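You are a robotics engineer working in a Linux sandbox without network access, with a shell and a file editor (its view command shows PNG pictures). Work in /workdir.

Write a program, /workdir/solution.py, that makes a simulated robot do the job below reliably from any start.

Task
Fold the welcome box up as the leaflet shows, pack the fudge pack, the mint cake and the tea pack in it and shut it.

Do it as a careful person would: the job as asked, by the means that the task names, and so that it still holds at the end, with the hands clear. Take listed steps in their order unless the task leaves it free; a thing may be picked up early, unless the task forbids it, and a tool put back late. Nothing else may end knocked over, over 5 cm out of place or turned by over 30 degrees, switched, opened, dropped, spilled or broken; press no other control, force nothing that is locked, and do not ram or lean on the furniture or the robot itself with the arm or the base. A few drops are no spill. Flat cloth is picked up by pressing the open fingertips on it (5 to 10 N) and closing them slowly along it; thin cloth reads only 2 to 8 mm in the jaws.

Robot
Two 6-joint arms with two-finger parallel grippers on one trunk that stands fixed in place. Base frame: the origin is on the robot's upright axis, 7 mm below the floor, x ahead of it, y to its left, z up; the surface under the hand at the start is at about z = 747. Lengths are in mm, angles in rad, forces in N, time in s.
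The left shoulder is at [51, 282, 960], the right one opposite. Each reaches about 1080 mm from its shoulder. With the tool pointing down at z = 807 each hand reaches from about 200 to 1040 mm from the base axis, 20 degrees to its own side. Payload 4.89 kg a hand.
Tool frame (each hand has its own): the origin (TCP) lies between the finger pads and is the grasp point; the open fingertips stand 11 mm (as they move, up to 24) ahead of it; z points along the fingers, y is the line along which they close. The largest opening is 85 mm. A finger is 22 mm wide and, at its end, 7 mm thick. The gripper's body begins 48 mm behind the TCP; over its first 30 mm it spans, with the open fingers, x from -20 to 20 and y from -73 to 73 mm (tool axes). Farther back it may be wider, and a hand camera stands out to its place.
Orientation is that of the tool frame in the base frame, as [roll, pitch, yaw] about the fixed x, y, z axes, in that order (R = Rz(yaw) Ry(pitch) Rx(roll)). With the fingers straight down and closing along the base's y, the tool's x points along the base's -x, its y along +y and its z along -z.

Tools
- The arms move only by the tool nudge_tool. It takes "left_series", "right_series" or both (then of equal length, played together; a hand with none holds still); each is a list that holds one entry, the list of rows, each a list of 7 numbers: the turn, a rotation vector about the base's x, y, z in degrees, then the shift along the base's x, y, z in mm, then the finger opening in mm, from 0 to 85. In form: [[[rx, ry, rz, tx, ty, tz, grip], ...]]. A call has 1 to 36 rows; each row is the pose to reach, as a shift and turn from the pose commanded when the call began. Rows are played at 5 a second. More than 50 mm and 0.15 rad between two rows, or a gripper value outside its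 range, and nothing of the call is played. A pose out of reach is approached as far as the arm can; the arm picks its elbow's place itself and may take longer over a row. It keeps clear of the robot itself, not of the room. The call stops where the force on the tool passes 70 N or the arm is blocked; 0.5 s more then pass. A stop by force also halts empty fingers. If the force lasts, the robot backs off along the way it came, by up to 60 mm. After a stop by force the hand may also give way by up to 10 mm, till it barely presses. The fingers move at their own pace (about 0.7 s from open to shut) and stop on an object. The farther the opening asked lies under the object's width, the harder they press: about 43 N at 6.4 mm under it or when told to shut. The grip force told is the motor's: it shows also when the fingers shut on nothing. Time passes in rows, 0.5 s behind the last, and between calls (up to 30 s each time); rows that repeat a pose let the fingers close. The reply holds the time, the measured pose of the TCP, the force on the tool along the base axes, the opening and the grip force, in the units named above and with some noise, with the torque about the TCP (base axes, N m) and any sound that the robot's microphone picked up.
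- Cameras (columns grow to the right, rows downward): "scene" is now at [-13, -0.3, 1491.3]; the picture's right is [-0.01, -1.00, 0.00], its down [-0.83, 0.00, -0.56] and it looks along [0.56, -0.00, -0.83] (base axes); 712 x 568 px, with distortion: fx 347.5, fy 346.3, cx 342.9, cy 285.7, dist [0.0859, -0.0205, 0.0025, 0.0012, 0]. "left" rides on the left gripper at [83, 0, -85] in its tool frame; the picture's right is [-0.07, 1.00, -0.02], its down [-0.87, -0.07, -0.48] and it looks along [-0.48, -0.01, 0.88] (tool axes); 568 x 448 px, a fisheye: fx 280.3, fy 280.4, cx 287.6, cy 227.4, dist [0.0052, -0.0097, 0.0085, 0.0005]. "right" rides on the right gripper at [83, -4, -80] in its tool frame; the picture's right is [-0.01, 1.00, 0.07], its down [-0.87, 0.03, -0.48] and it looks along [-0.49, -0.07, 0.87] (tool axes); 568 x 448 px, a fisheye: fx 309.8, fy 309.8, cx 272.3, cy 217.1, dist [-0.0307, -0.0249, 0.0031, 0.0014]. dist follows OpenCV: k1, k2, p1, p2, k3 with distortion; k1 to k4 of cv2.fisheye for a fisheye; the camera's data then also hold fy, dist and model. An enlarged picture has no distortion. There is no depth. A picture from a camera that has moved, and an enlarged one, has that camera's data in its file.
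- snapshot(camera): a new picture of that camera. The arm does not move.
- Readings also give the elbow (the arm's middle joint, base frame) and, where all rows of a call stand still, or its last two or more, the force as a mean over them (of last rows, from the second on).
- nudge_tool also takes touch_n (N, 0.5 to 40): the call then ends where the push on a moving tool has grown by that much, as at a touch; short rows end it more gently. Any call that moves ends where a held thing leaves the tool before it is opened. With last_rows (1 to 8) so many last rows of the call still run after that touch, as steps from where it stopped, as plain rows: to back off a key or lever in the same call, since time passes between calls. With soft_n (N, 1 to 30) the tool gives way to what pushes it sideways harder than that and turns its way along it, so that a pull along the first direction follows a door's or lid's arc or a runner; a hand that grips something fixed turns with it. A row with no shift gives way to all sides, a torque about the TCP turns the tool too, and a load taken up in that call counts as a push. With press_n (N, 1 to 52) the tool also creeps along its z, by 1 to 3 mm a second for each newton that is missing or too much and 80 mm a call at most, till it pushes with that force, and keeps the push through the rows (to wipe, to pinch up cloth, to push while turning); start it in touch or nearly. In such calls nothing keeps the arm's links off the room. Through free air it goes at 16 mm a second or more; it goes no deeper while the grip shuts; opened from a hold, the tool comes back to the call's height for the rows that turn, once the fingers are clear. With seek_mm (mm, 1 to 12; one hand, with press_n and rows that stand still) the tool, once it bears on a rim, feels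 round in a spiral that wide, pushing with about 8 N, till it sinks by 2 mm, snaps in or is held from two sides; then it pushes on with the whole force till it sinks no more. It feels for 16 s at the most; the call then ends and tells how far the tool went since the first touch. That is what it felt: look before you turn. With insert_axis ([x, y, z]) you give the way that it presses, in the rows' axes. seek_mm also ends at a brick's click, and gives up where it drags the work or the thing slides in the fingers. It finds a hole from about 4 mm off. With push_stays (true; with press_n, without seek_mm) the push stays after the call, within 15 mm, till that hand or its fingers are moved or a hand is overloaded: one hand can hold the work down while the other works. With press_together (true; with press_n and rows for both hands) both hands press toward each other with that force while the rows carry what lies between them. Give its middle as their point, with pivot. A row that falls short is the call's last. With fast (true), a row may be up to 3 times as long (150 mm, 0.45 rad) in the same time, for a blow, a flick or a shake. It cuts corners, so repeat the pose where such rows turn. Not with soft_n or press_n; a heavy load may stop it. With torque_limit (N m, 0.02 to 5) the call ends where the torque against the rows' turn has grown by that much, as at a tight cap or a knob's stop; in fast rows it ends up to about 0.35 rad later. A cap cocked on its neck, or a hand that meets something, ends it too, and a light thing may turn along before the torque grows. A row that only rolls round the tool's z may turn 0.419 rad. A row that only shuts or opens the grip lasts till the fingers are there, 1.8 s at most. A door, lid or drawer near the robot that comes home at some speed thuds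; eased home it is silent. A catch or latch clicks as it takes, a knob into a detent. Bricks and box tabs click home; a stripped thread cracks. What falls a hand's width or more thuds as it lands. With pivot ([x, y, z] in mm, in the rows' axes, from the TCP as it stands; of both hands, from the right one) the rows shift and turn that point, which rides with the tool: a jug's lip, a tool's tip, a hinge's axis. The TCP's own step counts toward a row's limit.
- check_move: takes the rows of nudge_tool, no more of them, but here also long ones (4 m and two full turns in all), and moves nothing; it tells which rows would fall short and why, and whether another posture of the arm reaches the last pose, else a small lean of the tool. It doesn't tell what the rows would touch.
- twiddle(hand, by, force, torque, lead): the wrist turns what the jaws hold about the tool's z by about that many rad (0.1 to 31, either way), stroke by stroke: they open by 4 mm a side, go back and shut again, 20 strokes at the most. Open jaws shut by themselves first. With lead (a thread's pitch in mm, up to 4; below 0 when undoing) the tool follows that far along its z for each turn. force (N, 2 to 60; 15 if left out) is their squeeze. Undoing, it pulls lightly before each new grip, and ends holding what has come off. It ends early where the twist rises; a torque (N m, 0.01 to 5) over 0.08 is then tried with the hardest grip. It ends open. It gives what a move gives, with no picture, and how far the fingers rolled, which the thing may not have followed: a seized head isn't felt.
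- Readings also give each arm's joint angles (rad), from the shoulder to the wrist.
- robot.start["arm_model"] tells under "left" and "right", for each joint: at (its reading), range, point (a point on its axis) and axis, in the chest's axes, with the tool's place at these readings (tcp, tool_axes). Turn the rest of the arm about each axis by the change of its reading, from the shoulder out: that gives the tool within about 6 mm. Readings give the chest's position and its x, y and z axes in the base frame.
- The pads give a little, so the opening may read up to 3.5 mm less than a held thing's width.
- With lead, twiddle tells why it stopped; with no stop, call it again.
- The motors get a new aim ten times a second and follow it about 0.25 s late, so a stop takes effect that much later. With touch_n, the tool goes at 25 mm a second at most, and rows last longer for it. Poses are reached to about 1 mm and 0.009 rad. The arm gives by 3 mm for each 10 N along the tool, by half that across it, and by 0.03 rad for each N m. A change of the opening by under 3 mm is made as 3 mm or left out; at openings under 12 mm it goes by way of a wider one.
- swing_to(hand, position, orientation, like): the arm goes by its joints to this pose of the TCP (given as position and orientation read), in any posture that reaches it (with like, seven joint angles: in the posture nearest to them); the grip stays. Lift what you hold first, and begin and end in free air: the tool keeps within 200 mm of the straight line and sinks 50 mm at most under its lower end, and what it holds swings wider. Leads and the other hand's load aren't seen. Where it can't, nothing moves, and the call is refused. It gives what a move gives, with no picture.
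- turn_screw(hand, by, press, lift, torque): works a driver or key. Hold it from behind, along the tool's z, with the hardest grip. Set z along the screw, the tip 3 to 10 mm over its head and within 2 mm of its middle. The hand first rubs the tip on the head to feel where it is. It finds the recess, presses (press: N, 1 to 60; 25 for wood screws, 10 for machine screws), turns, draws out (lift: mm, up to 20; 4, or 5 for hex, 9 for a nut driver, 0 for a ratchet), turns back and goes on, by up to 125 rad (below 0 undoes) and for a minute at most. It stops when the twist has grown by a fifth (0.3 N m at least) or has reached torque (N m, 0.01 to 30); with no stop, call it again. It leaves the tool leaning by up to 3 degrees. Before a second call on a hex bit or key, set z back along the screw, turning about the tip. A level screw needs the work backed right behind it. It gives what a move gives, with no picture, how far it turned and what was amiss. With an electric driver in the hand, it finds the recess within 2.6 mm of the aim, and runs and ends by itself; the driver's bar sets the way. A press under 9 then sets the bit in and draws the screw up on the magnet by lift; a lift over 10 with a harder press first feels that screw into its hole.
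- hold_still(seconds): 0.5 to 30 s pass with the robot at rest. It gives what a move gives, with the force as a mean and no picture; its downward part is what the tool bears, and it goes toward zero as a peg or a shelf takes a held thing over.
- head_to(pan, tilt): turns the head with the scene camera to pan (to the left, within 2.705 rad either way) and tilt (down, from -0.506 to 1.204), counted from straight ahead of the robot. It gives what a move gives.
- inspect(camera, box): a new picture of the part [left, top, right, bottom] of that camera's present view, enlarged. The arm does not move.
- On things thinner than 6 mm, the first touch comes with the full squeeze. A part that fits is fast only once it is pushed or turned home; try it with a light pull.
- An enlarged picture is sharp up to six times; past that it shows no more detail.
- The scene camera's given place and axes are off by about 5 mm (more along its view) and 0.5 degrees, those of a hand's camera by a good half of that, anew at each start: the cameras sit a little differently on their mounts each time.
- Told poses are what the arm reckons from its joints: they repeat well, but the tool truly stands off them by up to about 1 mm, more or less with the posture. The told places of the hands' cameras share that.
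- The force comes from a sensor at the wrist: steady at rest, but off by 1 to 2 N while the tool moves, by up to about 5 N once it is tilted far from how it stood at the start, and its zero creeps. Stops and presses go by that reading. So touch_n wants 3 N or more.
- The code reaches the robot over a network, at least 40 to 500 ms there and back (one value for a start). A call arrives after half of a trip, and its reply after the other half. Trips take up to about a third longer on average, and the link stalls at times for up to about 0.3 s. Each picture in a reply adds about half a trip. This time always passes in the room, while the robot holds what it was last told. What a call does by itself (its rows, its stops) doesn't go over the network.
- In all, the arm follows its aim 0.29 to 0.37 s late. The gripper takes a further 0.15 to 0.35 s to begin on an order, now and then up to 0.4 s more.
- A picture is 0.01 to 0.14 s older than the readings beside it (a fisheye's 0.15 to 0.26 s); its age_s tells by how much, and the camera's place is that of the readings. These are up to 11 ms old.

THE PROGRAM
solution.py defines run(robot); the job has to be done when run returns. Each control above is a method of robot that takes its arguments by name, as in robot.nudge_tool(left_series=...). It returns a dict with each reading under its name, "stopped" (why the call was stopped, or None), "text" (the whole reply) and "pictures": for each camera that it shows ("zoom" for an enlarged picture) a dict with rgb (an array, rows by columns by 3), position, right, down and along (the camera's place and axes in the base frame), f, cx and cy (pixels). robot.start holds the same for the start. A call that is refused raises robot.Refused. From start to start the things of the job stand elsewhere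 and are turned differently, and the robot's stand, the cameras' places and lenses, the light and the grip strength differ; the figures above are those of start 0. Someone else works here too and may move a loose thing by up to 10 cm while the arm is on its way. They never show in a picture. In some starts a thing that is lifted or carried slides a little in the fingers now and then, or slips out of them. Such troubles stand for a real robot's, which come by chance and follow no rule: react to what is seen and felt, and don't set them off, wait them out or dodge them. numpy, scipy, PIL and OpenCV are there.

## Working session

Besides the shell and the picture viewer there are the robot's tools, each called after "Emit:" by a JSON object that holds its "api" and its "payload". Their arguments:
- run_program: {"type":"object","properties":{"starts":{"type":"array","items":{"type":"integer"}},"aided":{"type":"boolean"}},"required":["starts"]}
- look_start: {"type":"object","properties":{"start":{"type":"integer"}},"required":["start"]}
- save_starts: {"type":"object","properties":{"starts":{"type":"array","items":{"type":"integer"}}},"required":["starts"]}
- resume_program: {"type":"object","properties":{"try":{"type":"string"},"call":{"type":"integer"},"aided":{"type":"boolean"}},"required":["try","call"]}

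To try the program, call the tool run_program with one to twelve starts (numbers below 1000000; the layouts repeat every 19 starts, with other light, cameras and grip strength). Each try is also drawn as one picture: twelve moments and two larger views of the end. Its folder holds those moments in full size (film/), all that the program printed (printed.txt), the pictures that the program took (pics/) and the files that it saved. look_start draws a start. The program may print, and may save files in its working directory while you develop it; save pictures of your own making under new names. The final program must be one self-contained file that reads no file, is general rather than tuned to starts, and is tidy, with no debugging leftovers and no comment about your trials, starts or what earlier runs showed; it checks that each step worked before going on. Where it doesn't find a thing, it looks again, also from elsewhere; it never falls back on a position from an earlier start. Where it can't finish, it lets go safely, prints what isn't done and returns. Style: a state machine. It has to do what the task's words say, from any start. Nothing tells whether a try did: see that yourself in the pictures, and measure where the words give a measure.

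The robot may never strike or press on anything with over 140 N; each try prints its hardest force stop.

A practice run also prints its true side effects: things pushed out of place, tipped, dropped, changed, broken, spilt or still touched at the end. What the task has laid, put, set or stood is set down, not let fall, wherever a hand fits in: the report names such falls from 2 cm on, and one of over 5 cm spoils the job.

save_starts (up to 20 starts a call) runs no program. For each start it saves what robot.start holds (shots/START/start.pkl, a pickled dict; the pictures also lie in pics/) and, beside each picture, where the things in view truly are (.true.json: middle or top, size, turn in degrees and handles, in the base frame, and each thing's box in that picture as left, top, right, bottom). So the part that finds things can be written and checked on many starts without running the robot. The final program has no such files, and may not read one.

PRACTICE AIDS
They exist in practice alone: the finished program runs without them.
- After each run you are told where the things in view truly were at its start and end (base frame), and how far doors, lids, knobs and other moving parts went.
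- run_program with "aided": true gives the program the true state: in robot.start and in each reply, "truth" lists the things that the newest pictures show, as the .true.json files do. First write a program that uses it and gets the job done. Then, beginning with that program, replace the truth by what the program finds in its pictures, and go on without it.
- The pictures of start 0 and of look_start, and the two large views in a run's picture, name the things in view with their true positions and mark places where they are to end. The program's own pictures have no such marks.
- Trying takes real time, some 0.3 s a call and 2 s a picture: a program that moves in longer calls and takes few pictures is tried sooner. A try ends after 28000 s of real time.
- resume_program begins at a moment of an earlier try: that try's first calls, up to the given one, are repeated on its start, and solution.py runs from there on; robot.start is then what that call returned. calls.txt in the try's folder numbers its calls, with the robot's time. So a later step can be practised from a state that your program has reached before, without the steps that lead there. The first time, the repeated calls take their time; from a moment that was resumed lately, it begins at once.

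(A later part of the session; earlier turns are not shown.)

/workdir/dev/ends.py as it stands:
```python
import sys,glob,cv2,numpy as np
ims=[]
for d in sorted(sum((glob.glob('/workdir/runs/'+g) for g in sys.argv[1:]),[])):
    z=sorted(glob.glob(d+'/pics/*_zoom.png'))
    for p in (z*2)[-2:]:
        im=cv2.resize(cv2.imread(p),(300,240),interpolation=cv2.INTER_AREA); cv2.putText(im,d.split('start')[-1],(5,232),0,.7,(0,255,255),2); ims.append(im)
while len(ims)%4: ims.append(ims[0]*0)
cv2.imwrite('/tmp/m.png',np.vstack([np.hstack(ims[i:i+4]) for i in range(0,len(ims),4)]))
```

View /tmp/m.png

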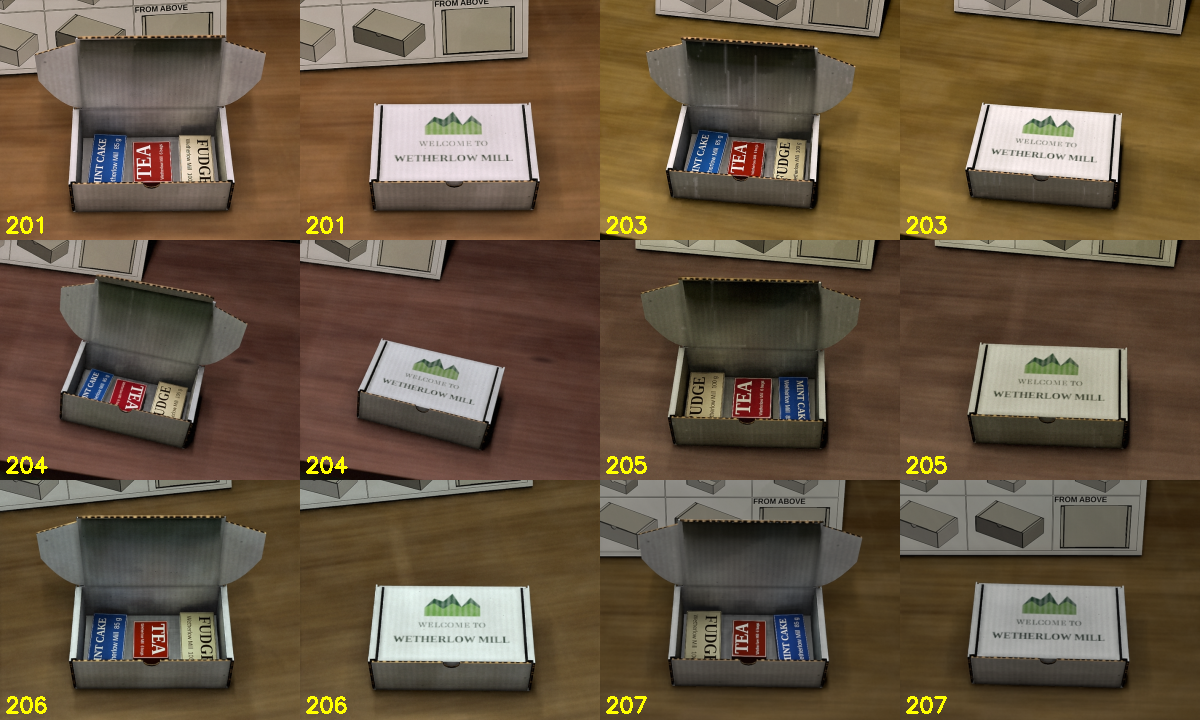

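Emit:
{"api": "run_program", "payload": {"starts": [208,238,231,232,233,240]}}

```text
start 208: the program ran to its end; ended at 743 s after 316 calls; force stops 0; side effects: none; picture: runs/087_start208/film.png
truly, at the start (base frame, mm): welcome box middle [622.0, 22.0, 737.0], turned -116.0 degrees; fudge pack middle [586.0, 353.0, 747.0], turned 25.0 degrees; welcome box inside top [625.0, 20.0, 739.0], turned -116.0 degrees; mint cake middle [672.0, -325.0, 744.0], turned -130.0 degrees; tea pack middle [526.0, -314.0, 748.0], turned -4.0 degrees; welcome box right lid wing middle [744.0, -165.0, 738.0], turned to 0.0 degrees (shut 90.0, open 0.0); welcome box right back ear middle [651.0, -135.0, 737.0], turned to 0.0 degrees (shut 90.0, open 0.0); welcome box right inner wall middle [533.0, -162.0, 738.0], turned to 0.0 degrees (shut 90.0, open 0.0); welcome box right wall top middle [548.0, -131.0, 738.0], turned to 0.0 degrees (shut 90.0, open 0.0); welcome box right outer wall middle [563.0, -100.0, 738.0], turned to 0.0 degrees (shut 90.0, open 0.0); welcome box left front ear middle [592.0, 178.0, 738.0], turned to -0.0 degrees (shut 90.0, open 0.0); welcome box front wall middle [536.0, 63.0, 738.0], turned to 0.0 degrees (shut 90.0, open 0.0); welcome box left outer wall middle [680.0, 143.0, 737.0], turned to -0.0 degrees (shut 90.0, open 0.0); welcome box left wall top middle [695.0, 175.0, 737.0], turned to 0.0 degrees (shut 90.0, open 0.0); welcome box lid middle [792.0, -60.0, 738.0], turned to 0.0 degrees (shut 90.0, open 0.0); welcome box left inner wall middle [710.0, 206.0, 737.0], turned to 0.0 degrees (shut 90.0, open 0.0)
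truly, at the end (base frame, mm): welcome box middle [585.0, 22.0, 737.0], turned -94.0 degrees; fudge pack middle [589.0, 87.0, 750.0], turned -4.0 degrees; mint cake middle [584.0, -40.0, 747.0], turned -179.0 degrees; tea pack middle [586.0, 21.0, 751.0], turned -4.0 degrees; welcome box left wall top middle [592.0, 122.0, 801.0], turned to 87.6 degrees (shut 90.0, open 0.0); welcome box left front ear middle [557.0, 125.0, 768.0], turned to 89.6 degrees (shut 90.0, open 0.0); welcome box left outer wall middle [592.0, 125.0, 769.0], turned to 89.6 degrees (shut 90.0, open 0.0); welcome box left lid wing middle [591.0, 114.0, 775.0], turned to 89.0 degrees (shut 90.0, open 0.0); welcome box left inner wall middle [592.0, 118.0, 770.0], turned to 91.7 degrees (shut 90.0, open 0.0); welcome box right wall top middle [577.0, -78.0, 801.0], turned to 84.0 degrees (shut 90.0, open 0.0)
truly, parts that move: welcome box right lid wing turns from 90 (shut) to 0 (open) degrees: 0 at the start, 0 to 95.7 on the way, 89 at the end; welcome box right back ear turns from 90 (shut) to 0 (open) degrees: 0 at the start, -27.8 to 159.5 on the way, 89.6 at the end; welcome box right inner wall turns from 90 (shut) to 0 (open) degrees: 0 at the start, 0 to 108.7 on the way, 95.3 at the end; welcome box right wall top turns from 90 (shut) to 0 (open) degrees: 0 at the start, 0 to 99 on the way, 84 at the end; welcome box right outer wall turns from 90 (shut) to 0 (open) degrees: 0 at the start, 0 to 90.4 on the way, 89.6 at the end; welcome box left front ear turns from 90 (shut) to 0 (open) degrees: -0 at the start, -42 to 164.1 on the way, 89.6 at the end; welcome box front wall turns from 90 (shut) to 0 (open) degrees: 0 at the start, 0 to 150.2 on the way, 89.2 at the end; welcome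 box left outer wall turns from 90 (shut) to 0 (open) degrees: -0 at the start, -0 to 90.4 on the way, 89.6 at the end
The box is folded, packed and shut.

start 238: the program ran to its end; ended at 890 s after 408 calls; force stops 0; side effects: none; picture: runs/087_start238/film.png
truly, at the start (base frame, mm): welcome box middle [482.0, 160.0, 738.0], turned -15.0 degrees; fudge pack middle [434.0, -350.0, 747.0], turned 134.0 degrees; welcome box inside top [483.0, 164.0, 739.0], turned -15.0 degrees; mint cake middle [298.0, 336.0, 744.0], turned 85.0 degrees; tea pack middle [584.0, -104.0, 747.0], turned 150.0 degrees; welcome box lid middle [530.0, 343.0, 738.0], turned to -0.0 degrees (shut 90.0, open 0.0); welcome box tuck flap middle [553.0, 430.0, 738.0], turned to -0.0 degrees (shut 90.0, open 0.0); welcome box back wall middle [506.0, 252.0, 738.0], turned to -0.0 degrees (shut 90.0, open 0.0); welcome box left lid wing middle [419.0, 374.0, 738.0], turned to 0.0 degrees (shut 90.0, open 0.0); welcome box right lid wing middle [642.0, 315.0, 738.0], turned to 0.0 degrees (shut 90.0, open 0.0); welcome box left back ear middle [382.0, 284.0, 738.0], turned to 0.0 degrees (shut 90.0, open 0.0); welcome box right back ear middle [630.0, 218.0, 738.0], turned to 0.0 degrees (shut 90.0, open 0.0); welcome box right front ear middle [583.0, 36.0, 738.0], turned to -0.0 degrees (shut 90.0, open 0.0); welcome box left outer wall middle [351.0, 194.0, 738.0], turned to 0.0 degrees (shut 90.0, open 0.0); welcome box right outer wall middle [613.0, 126.0, 738.0], turned to 0.0 degrees (shut 90.0, open 0.0); welcome box left wall top middle [318.0, 203.0, 738.0], turned to -0.0 degrees (shut 90.0, open 0.0)
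truly, at the end (base frame, mm): welcome box middle [573.0, 45.0, 738.0], turned -87.0 degrees; fudge pack middle [576.0, -22.0, 750.0], turned -177.0 degrees; mint cake middle [573.0, 107.0, 747.0], turned -1.0 degrees; tea pack middle [572.0, 45.0, 750.0], turned -175.0 degrees; welcome box left wall top middle [568.0, 145.0, 801.0], turned to 86.3 degrees (shut 90.0, open 0.0); welcome box left front ear middle [532.0, 144.0, 768.0], turned to 89.6 degrees (shut 90.0, open 0.0); welcome box left outer wall middle [568.0, 149.0, 770.0], turned to 89.6 degrees (shut 90.0, open 0.0); welcome box left lid wing middle [568.0, 138.0, 776.0], turned to 89.0 degrees (shut 90.0, open 0.0); welcome box left inner wall middle [568.0, 142.0, 770.0], turned to 93.1 degrees (shut 90.0, open 0.0)
truly, parts that move: welcome box lid turns from 90 (shut) to 0 (open) degrees: -0 at the start, -23.4 to 90 on the way, 90 at the end; welcome box tuck flap turns from 90 (shut) to 0 (open) degrees: -0 at the start, -4.2 to 106.2 on the way, 89.6 at the end; welcome box back wall turns from 90 (shut) to 0 (open) degrees: -0 at the start, -0 to 148 on the way, 91 at the end; welcome box left lid wing turns from 90 (shut) to 0 (open) degrees: 0 at the start, -2.2 to 97.5 on the way, 89 at the end; welcome box right lid wing turns from 90 (shut) to 0 (open) degrees: 0 at the start, 0 to 95.2 on the way, 89 at the end; welcome box left back ear turns from 90 (shut) to 0 (open) degrees: 0 at the start, -27.8 to 160.8 on the way, 89.6 at the end; welcome box right back ear turns from 90 (shut) to 0 (open) degrees: 0 at the start, -27.8 to 158.2 on the way, 89.5 at the end; welcome box right front ear turns from 90 (shut) to 0 (open) degrees: -0 at the start, -49.4 to 163.7 on the way, 89.6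 at the end
Trouble with packing the fudge pack, the mint cake and the tea pack: the mint cake slid in the jaws
Trouble with packing the fudge pack, the mint cake and the tea pack: stopped in row 5 (left hand): the held thing left the tool; the commanded pose is now the measured one
The box is folded, packed and shut.

start 231: the program ran to its end; ended at 862 s after 343 calls; force stops 0; side effects: none; picture: runs/087_start231/film.png
truly, at the start (base frame, mm): welcome box middle [462.0, 45.0, 739.0], turned -87.0 degrees; fudge pack middle [561.0, -283.0, 749.0], turned -162.0 degrees; welcome box inside top [466.0, 45.0, 741.0], turned -87.0 degrees; mint cake middle [542.0, 441.0, 745.0], turned 154.0 degrees; tea pack middle [738.0, -156.0, 750.0], turned 84.0 degrees; welcome box left back ear middle [548.0, 179.0, 739.0], turned to 0.0 degrees (shut 90.0, open 0.0); welcome box left inner wall middle [450.0, 249.0, 739.0], turned to 0.0 degrees (shut 90.0, open 0.0); welcome box left wall top middle [452.0, 215.0, 739.0], turned to 0.0 degrees (shut 90.0, open 0.0); welcome box left lid wing middle [645.0, 172.0, 739.0], turned to 0.0 degrees (shut 90.0, open 0.0); welcome box left outer wall middle [454.0, 180.0, 739.0], turned to 0.0 degrees (shut 90.0, open 0.0); welcome box back wall middle [557.0, 51.0, 739.0], turned to -0.0 degrees (shut 90.0, open 0.0); welcome box left front ear middle [360.0, 168.0, 739.0], turned to -0.0 degrees (shut 90.0, open 0.0); welcome box right inner wall middle [474.0, -159.0, 739.0], turned to 0.0 degrees (shut 90.0, open 0.0); welcome box lid middle [651.0, 56.0, 739.0], turned to -0.0 degrees (shut 90.0, open 0.0); welcome box right lid wing middle [659.0, -59.0, 739.0], turned to 0.0 degrees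 (shut 90.0, open 0.0); welcome box right back ear middle [564.0, -78.0, 739.0], turned to 0.0 degrees (shut 90.0, open 0.0)
truly, at the end (base frame, mm): welcome box middle [569.0, 40.0, 739.0], turned -90.0 degrees; fudge pack middle [568.0, -25.0, 752.0], turned 179.0 degrees; mint cake middle [573.0, 103.0, 748.0], turned 175.0 degrees; tea pack middle [569.0, 43.0, 753.0], turned 0.0 degrees; welcome box left wall top middle [569.0, 140.0, 803.0], turned to 85.5 degrees (shut 90.0, open 0.0); welcome box left front ear middle [533.0, 140.0, 770.0], turned to 89.6 degrees (shut 90.0, open 0.0); welcome box left outer wall middle [569.0, 143.0, 771.0], turned to 89.6 degrees (shut 90.0, open 0.0); welcome box left lid wing middle [569.0, 132.0, 778.0], turned to 89.0 degrees (shut 90.0, open 0.0); welcome box left inner wall middle [569.0, 136.0, 772.0], turned to 93.8 degrees (shut 90.0, open 0.0)
truly, parts that move: welcome box left back ear turns from 90 (shut) to 0 (open) degrees: 0 at the start, -27.8 to 158.4 on the way, 89.6 at the end; welcome box left inner wall turns from 90 (shut) to 0 (open) degrees: 0 at the start, 0 to 104.7 on the way, 93.8 at the end; welcome box left wall top turns from 90 (shut) to 0 (open) degrees: 0 at the start, -0.1 to 99.1 on the way, 85.5 at the end; welcome box left lid wing turns from 90 (shut) to 0 (open) degrees: 0 at the start, -0.9 to 96.5 on the way, 89 at the end; welcome box left outer wall turns from 90 (shut) to 0 (open) degrees: 0 at the start, 0 to 90.4 on the way, 89.6 at the end; welcome box back wall turns from 90 (shut) to 0 (open) degrees: -0 at the start, -0 to 148 on the way, 91 at the end; welcome box left front ear turns from 90 (shut) to 0 (open) degrees: -0 at the start, -43.5 to 163.9 on the way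, 89.6 at the end; welcome box right inner wall turns from 90 (shut) to 0 (open) degrees: 0 at the start, 0 to 107 on the way, 94.9 at the end
Trouble with packing the fudge pack, the mint cake and the tea pack: stopped in row 13 (right hand): the held thing left the tool; the commanded pose is now the measured one
The box is folded, packed and shut.

start 232: the program ran to its end; ended at 840 s after 338 calls; force stops 0; side effects: none; picture: runs/087_start232/film.png
truly, at the start (base frame, mm): welcome box middle [524.0, -20.0, 732.0], turned -80.0 degrees; fudge pack middle [486.0, 320.0, 741.0], turned -117.0 degrees; welcome box inside top [528.0, -19.0, 733.0], turned -80.0 degrees; mint cake middle [655.0, -339.0, 738.0], turned -30.0 degrees; tea pack middle [831.0, -216.0, 742.0], turned -159.0 degrees; welcome box right inner wall middle [558.0, -221.0, 732.0], turned to 0.0 degrees (shut 90.0, open 0.0); welcome box left lid wing middle [693.0, 126.0, 732.0], turned to 0.0 degrees (shut 90.0, open 0.0); welcome box right wall top middle [553.0, -187.0, 732.0], turned to 0.0 degrees (shut 90.0, open 0.0); welcome box left back ear middle [596.0, 123.0, 732.0], turned to 0.0 degrees (shut 90.0, open 0.0); welcome box right outer wall middle [547.0, -153.0, 732.0], turned to 0.0 degrees (shut 90.0, open 0.0); welcome box right back ear middle [639.0, -131.0, 732.0], turned to 0.0 degrees (shut 90.0, open 0.0); welcome box left inner wall middle [490.0, 182.0, 732.0], turned to 0.0 degrees (shut 90.0, open 0.0); box leaflet middle [955.0, 147.0, 863.0], turned -72.0 degrees; welcome box left wall top middle [496.0, 148.0, 732.0], turned to 0.0 degrees (shut 90.0, open 0.0); welcome box left outer wall middle [502.0, 113.0, 732.0], turned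 to 0.0 degrees (shut 90.0, open 0.0); welcome box right front ear middle [453.0, -162.0, 732.0], turned to -0.0 degrees (shut 90.0, open 0.0)
truly, at the end (base frame, mm): welcome box middle [571.0, -22.0, 732.0], turned -90.0 degrees; fudge pack middle [572.0, 39.0, 744.0], turned -179.0 degrees; mint cake middle [574.0, -85.0, 741.0], turned 5.0 degrees; welcome box right wall top middle [572.0, -123.0, 795.0], turned to 86.1 degrees (shut 90.0, open 0.0); welcome box right front ear middle [536.0, -123.0, 763.0], turned to 89.6 degrees (shut 90.0, open 0.0); welcome box right outer wall middle [572.0, -126.0, 764.0], turned to 89.6 degrees (shut 90.0, open 0.0); welcome box right lid wing middle [571.0, -115.0, 770.0], turned to 89.0 degrees (shut 90.0, open 0.0); welcome box right inner wall middle [572.0, -119.0, 764.0], turned to 93.2 degrees (shut 90.0, open 0.0); welcome box left wall top middle [571.0, 78.0, 795.0], turned to 85.1 degrees (shut 90.0, open 0.0); welcome box left front ear middle [535.0, 78.0, 763.0], turned to 89.6 degrees (shut 90.0, open 0.0)
truly, parts that move: welcome box right inner wall turns from 90 (shut) to 0 (open) degrees: 0 at the start, 0 to 105.5 on the way, 93.2 at the end; welcome box left lid wing turns from 90 (shut) to 0 (open) degrees: 0 at the start, -1.6 to 95.5 on the way, 89 at the end; welcome box right wall top turns from 90 (shut) to 0 (open) degrees: 0 at the start, 0 to 99 on the way, 86.1 at the end; welcome box left back ear turns from 90 (shut) to 0 (open) degrees: 0 at the start, -27.8 to 160 on the way, 89.6 at the end; welcome box right outer wall turns from 90 (shut) to 0 (open) degrees: 0 at the start, 0 to 90.4 on the way, 89.6 at the end; welcome box right back ear turns from 90 (shut) to 0 (open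) degrees: 0 at the start, -27.8 to 158.8 on the way, 89.6 at the end; welcome box left inner wall turns from 90 (shut) to 0 (open) degrees: 0 at the start, 0 to 108.6 on the way, 94.2 at the end; welcome box left wall top turns from 90 (shut) to 0 (open) degrees: 0 at the start, -0.1 to 99.2 on the way, 85.1 at the end
The box is folded, packed and shut.

start 233: the program ran to its end; ended at 818 s after 325 calls; force stops 0; side effects: none; picture: runs/087_start233/film.png
truly, at the start (base frame, mm): welcome box middle [387.0, -143.0, 735.0], turned -102.0 degrees; fudge pack middle [582.0, -442.0, 744.0], turned -28.0 degrees; welcome box inside top [391.0, -144.0, 737.0], turned -102.0 degrees; mint cake middle [404.0, -489.0, 742.0], turned -20.0 degrees; tea pack middle [586.0, 243.0, 746.0], turned -76.0 degrees; welcome box left back ear middle [506.0, -37.0, 735.0], turned to 0.0 degrees (shut 90.0, open 0.0); welcome box left lid wing middle [598.0, -69.0, 735.0], turned to 0.0 degrees (shut 90.0, open 0.0); welcome box right back ear middle [453.0, -288.0, 735.0], turned to 0.0 degrees (shut 90.0, open 0.0); welcome box right lid wing middle [551.0, -295.0, 735.0], turned to 0.0 degrees (shut 90.0, open 0.0); welcome box right inner wall middle [346.0, -343.0, 735.0], turned to 0.0 degrees (shut 90.0, open 0.0); welcome box right wall top middle [353.0, -310.0, 735.0], turned to 0.0 degrees (shut 90.0, open 0.0); welcome box right outer wall middle [360.0, -275.0, 735.0], turned to 0.0 degrees (shut 90.0, open 0.0); welcome box left outer wall middle [415.0, -11.0, 735.0], turned to 0.0 degrees (shut 90.0, open 0.0); welcome box left wall top middle [422.0, 23.0, 735.0], turned to 0.0 degrees (shut 90.0, open 0.0); welcome box left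 inner wall middle [429.0, 57.0, 735.0], turned to 0.0 degrees (shut 90.0, open 0.0); welcome box lid middle [573.0, -182.0, 735.0], turned to -0.0 degrees (shut 90.0, open 0.0)
truly, at the end (base frame, mm): welcome box middle [592.0, -102.0, 735.0], turned -102.0 degrees; fudge pack middle [577.0, -165.0, 747.0], turned -12.0 degrees; welcome box inside top [596.0, -103.0, 737.0], turned -102.0 degrees; mint cake middle [607.0, -40.0, 745.0], turned -16.0 degrees; tea pack middle [593.0, -101.0, 749.0], turned -12.0 degrees; welcome box right wall top middle [571.0, -200.0, 799.0], turned to 83.9 degrees (shut 90.0, open 0.0); welcome box right front ear middle [536.0, -193.0, 766.0], turned to 89.6 degrees (shut 90.0, open 0.0); welcome box right outer wall middle [570.0, -204.0, 767.0], turned to 89.6 degrees (shut 90.0, open 0.0); welcome box right lid wing middle [572.0, -193.0, 773.0], turned to 89.0 degrees (shut 90.0, open 0.0); welcome box right inner wall middle [572.0, -197.0, 768.0], turned to 95.5 degrees (shut 90.0, open 0.0); welcome box lid middle [592.0, -102.0, 797.0], turned to 90.2 degrees (shut 90.0, open 0.0); welcome box tuck flap middle [532.0, -90.0, 767.0], turned to 89.5 degrees (shut 90.0, open 0.0); welcome box front wall middle [529.0, -89.0, 766.0], turned to 89.3 degrees (shut 90.0, open 0.0)
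truly, parts that move: welcome box left back ear turns from 90 (shut) to 0 (open) degrees: 0 at the start, -33.6 to 158.4 on the way, 89.6 at the end; welcome box left lid wing turns from 90 (shut) to 0 (open) degrees: 0 at the start, 0 to 96.8 on the way, 89 at the end; welcome box right back ear turns from 90 (shut) to 0 (open) degrees: 0 at the start, -33.6 to 155.1 on the way, 89.6 at the end; welcome box right lid wing turns from 90 (shut) to 0 (open) degrees: 0 at the start, 0 to 95.3 on the way, 89 at the end; welcome box right inner wall turns from 90 (shut) to 0 (open) degrees: 0 at the start, 0 to 109.1 on the way, 95.5 at the end; welcome box right wall top turns from 90 (shut) to 0 (open) degrees: 0 at the start, -0.1 to 98.4 on the way, 83.9 at the end; welcome box right outer wall turns from 90 (shut) to 0 (open) degrees: 0 at the start, 0 to 90.4 on the way, 89.6 at the end; welcome box left outer wall turns from 90 (shut) to 0 (open) degrees: 0 at the start, 0 to 90.4 on the way, 89.6 at the end
The box is folded, packed and shut.

start 240: the program ran to its end; ended at 827 s after 385 calls; force stops 0; side effects: none; picture: runs/087_start240/film.png
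truly, at the start (base frame, mm): welcome box middle [384.0, 83.0, 742.0], turned -96.0 degrees; fudge pack middle [351.0, 397.0, 752.0], turned 70.0 degrees; welcome box inside top [388.0, 83.0, 744.0], turned -96.0 degrees; mint cake middle [558.0, -150.0, 749.0], turned -59.0 degrees; tea pack middle [307.0, -226.0, 752.0], turned -140.0 degrees; welcome box left back ear middle [491.0, 201.0, 742.0], turned to 0.0 degrees (shut 90.0, open 0.0); welcome box left lid wing middle [585.0, 179.0, 742.0], turned to 0.0 degrees (shut 90.0, open 0.0); welcome box left inner wall middle [405.0, 286.0, 742.0], turned to 0.0 degrees (shut 90.0, open 0.0); welcome box left wall top middle [401.0, 252.0, 742.0], turned to 0.0 degrees (shut 90.0, open 0.0); welcome box left outer wall middle [398.0, 217.0, 742.0], turned to 0.0 degrees (shut 90.0, open 0.0); welcome box right lid wing middle [562.0, -51.0, 742.0], turned to 0.0 degrees (shut 90.0, open 0.0); welcome box right back ear middle [465.0, -54.0, 742.0], turned to 0.0 degrees (shut 90.0, open 0.0); welcome box lid middle [572.0, 64.0, 742.0], turned to -0.0 degrees (shut 90.0, open 0.0); welcome box back wall middle [479.0, 73.0, 742.0], turned to -0.0 degrees (shut 90.0, open 0.0); welcome box right inner wall middle [363.0, -120.0, 742.0], turned to 0.0 degrees (shut 90.0, open 0.0); welcome box right wall top middle [367.0, -86.0, 742.0], turned to 0.0 degrees (shut 90.0, open 0.0)
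truly, at the end (base frame, mm): welcome box middle [554.0, 23.0, 742.0], turned -87.0 degrees; fudge pack middle [551.0, 86.0, 755.0], turned 3.0 degrees; mint cake middle [558.0, -42.0, 752.0], turned 6.0 degrees; welcome box left wall top middle [549.0, 123.0, 805.0], turned to 84.7 degrees (shut 90.0, open 0.0); welcome box left front ear middle [514.0, 121.0, 773.0], turned to 89.6 degrees (shut 90.0, open 0.0); welcome box left outer wall middle [549.0, 126.0, 774.0], turned to 89.6 degrees (shut 90.0, open 0.0); welcome box left lid wing middle [549.0, 115.0, 780.0], turned to 89.0 degrees (shut 90.0, open 0.0); welcome box left inner wall middle [549.0, 119.0, 775.0], turned to 94.6 degrees (shut 90.0, open 0.0); welcome box right wall top middle [558.0, -77.0, 805.0], turned to 85.6 degrees (shut 90.0, open 0.0); welcome box right front ear middle [523.0, -79.0, 773.0], turned to 89.6 degrees (shut 90.0, open 0.0)
truly, parts that move: welcome box left back ear turns from 90 (shut) to 0 (open) degrees: 0 at the start, -29.7 to 156.6 on the way, 89.6 at the end; welcome box left lid wing turns from 90 (shut) to 0 (open) degrees: 0 at the start, 0 to 96.3 on the way, 89 at the end; welcome box left inner wall turns from 90 (shut) to 0 (open) degrees: 0 at the start, 0 to 108.3 on the way, 94.6 at the end; welcome box left wall top turns from 90 (shut) to 0 (open) degrees: 0 at the start, -0.1 to 99.2 on the way, 84.7 at the end; welcome box left outer wall turns from 90 (shut) to 0 (open) degrees: 0 at the start, 0 to 90.4 on the way, 89.6 at the end; welcome box right lid wing turns from 90 (shut) to 0 (open) degrees: 0 at the start, 0 to 95.6 on the way, 89 at the end; welcome box right back ear turns from 90 (shut) to 0 (open) degrees: 0 at the start, -29.7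 to 160.5 on the way, 89.6 at the end; welcome box lid turns from 90 (shut) to 0 (open) degrees: -0 at the start, -24.4 to 90.4 on the way, 90.4 at the end
The box is folded, packed and shut.
```

```bash
cd /workdir; python3 dev/ends.py '087_*'
```

```text
(no output)
```

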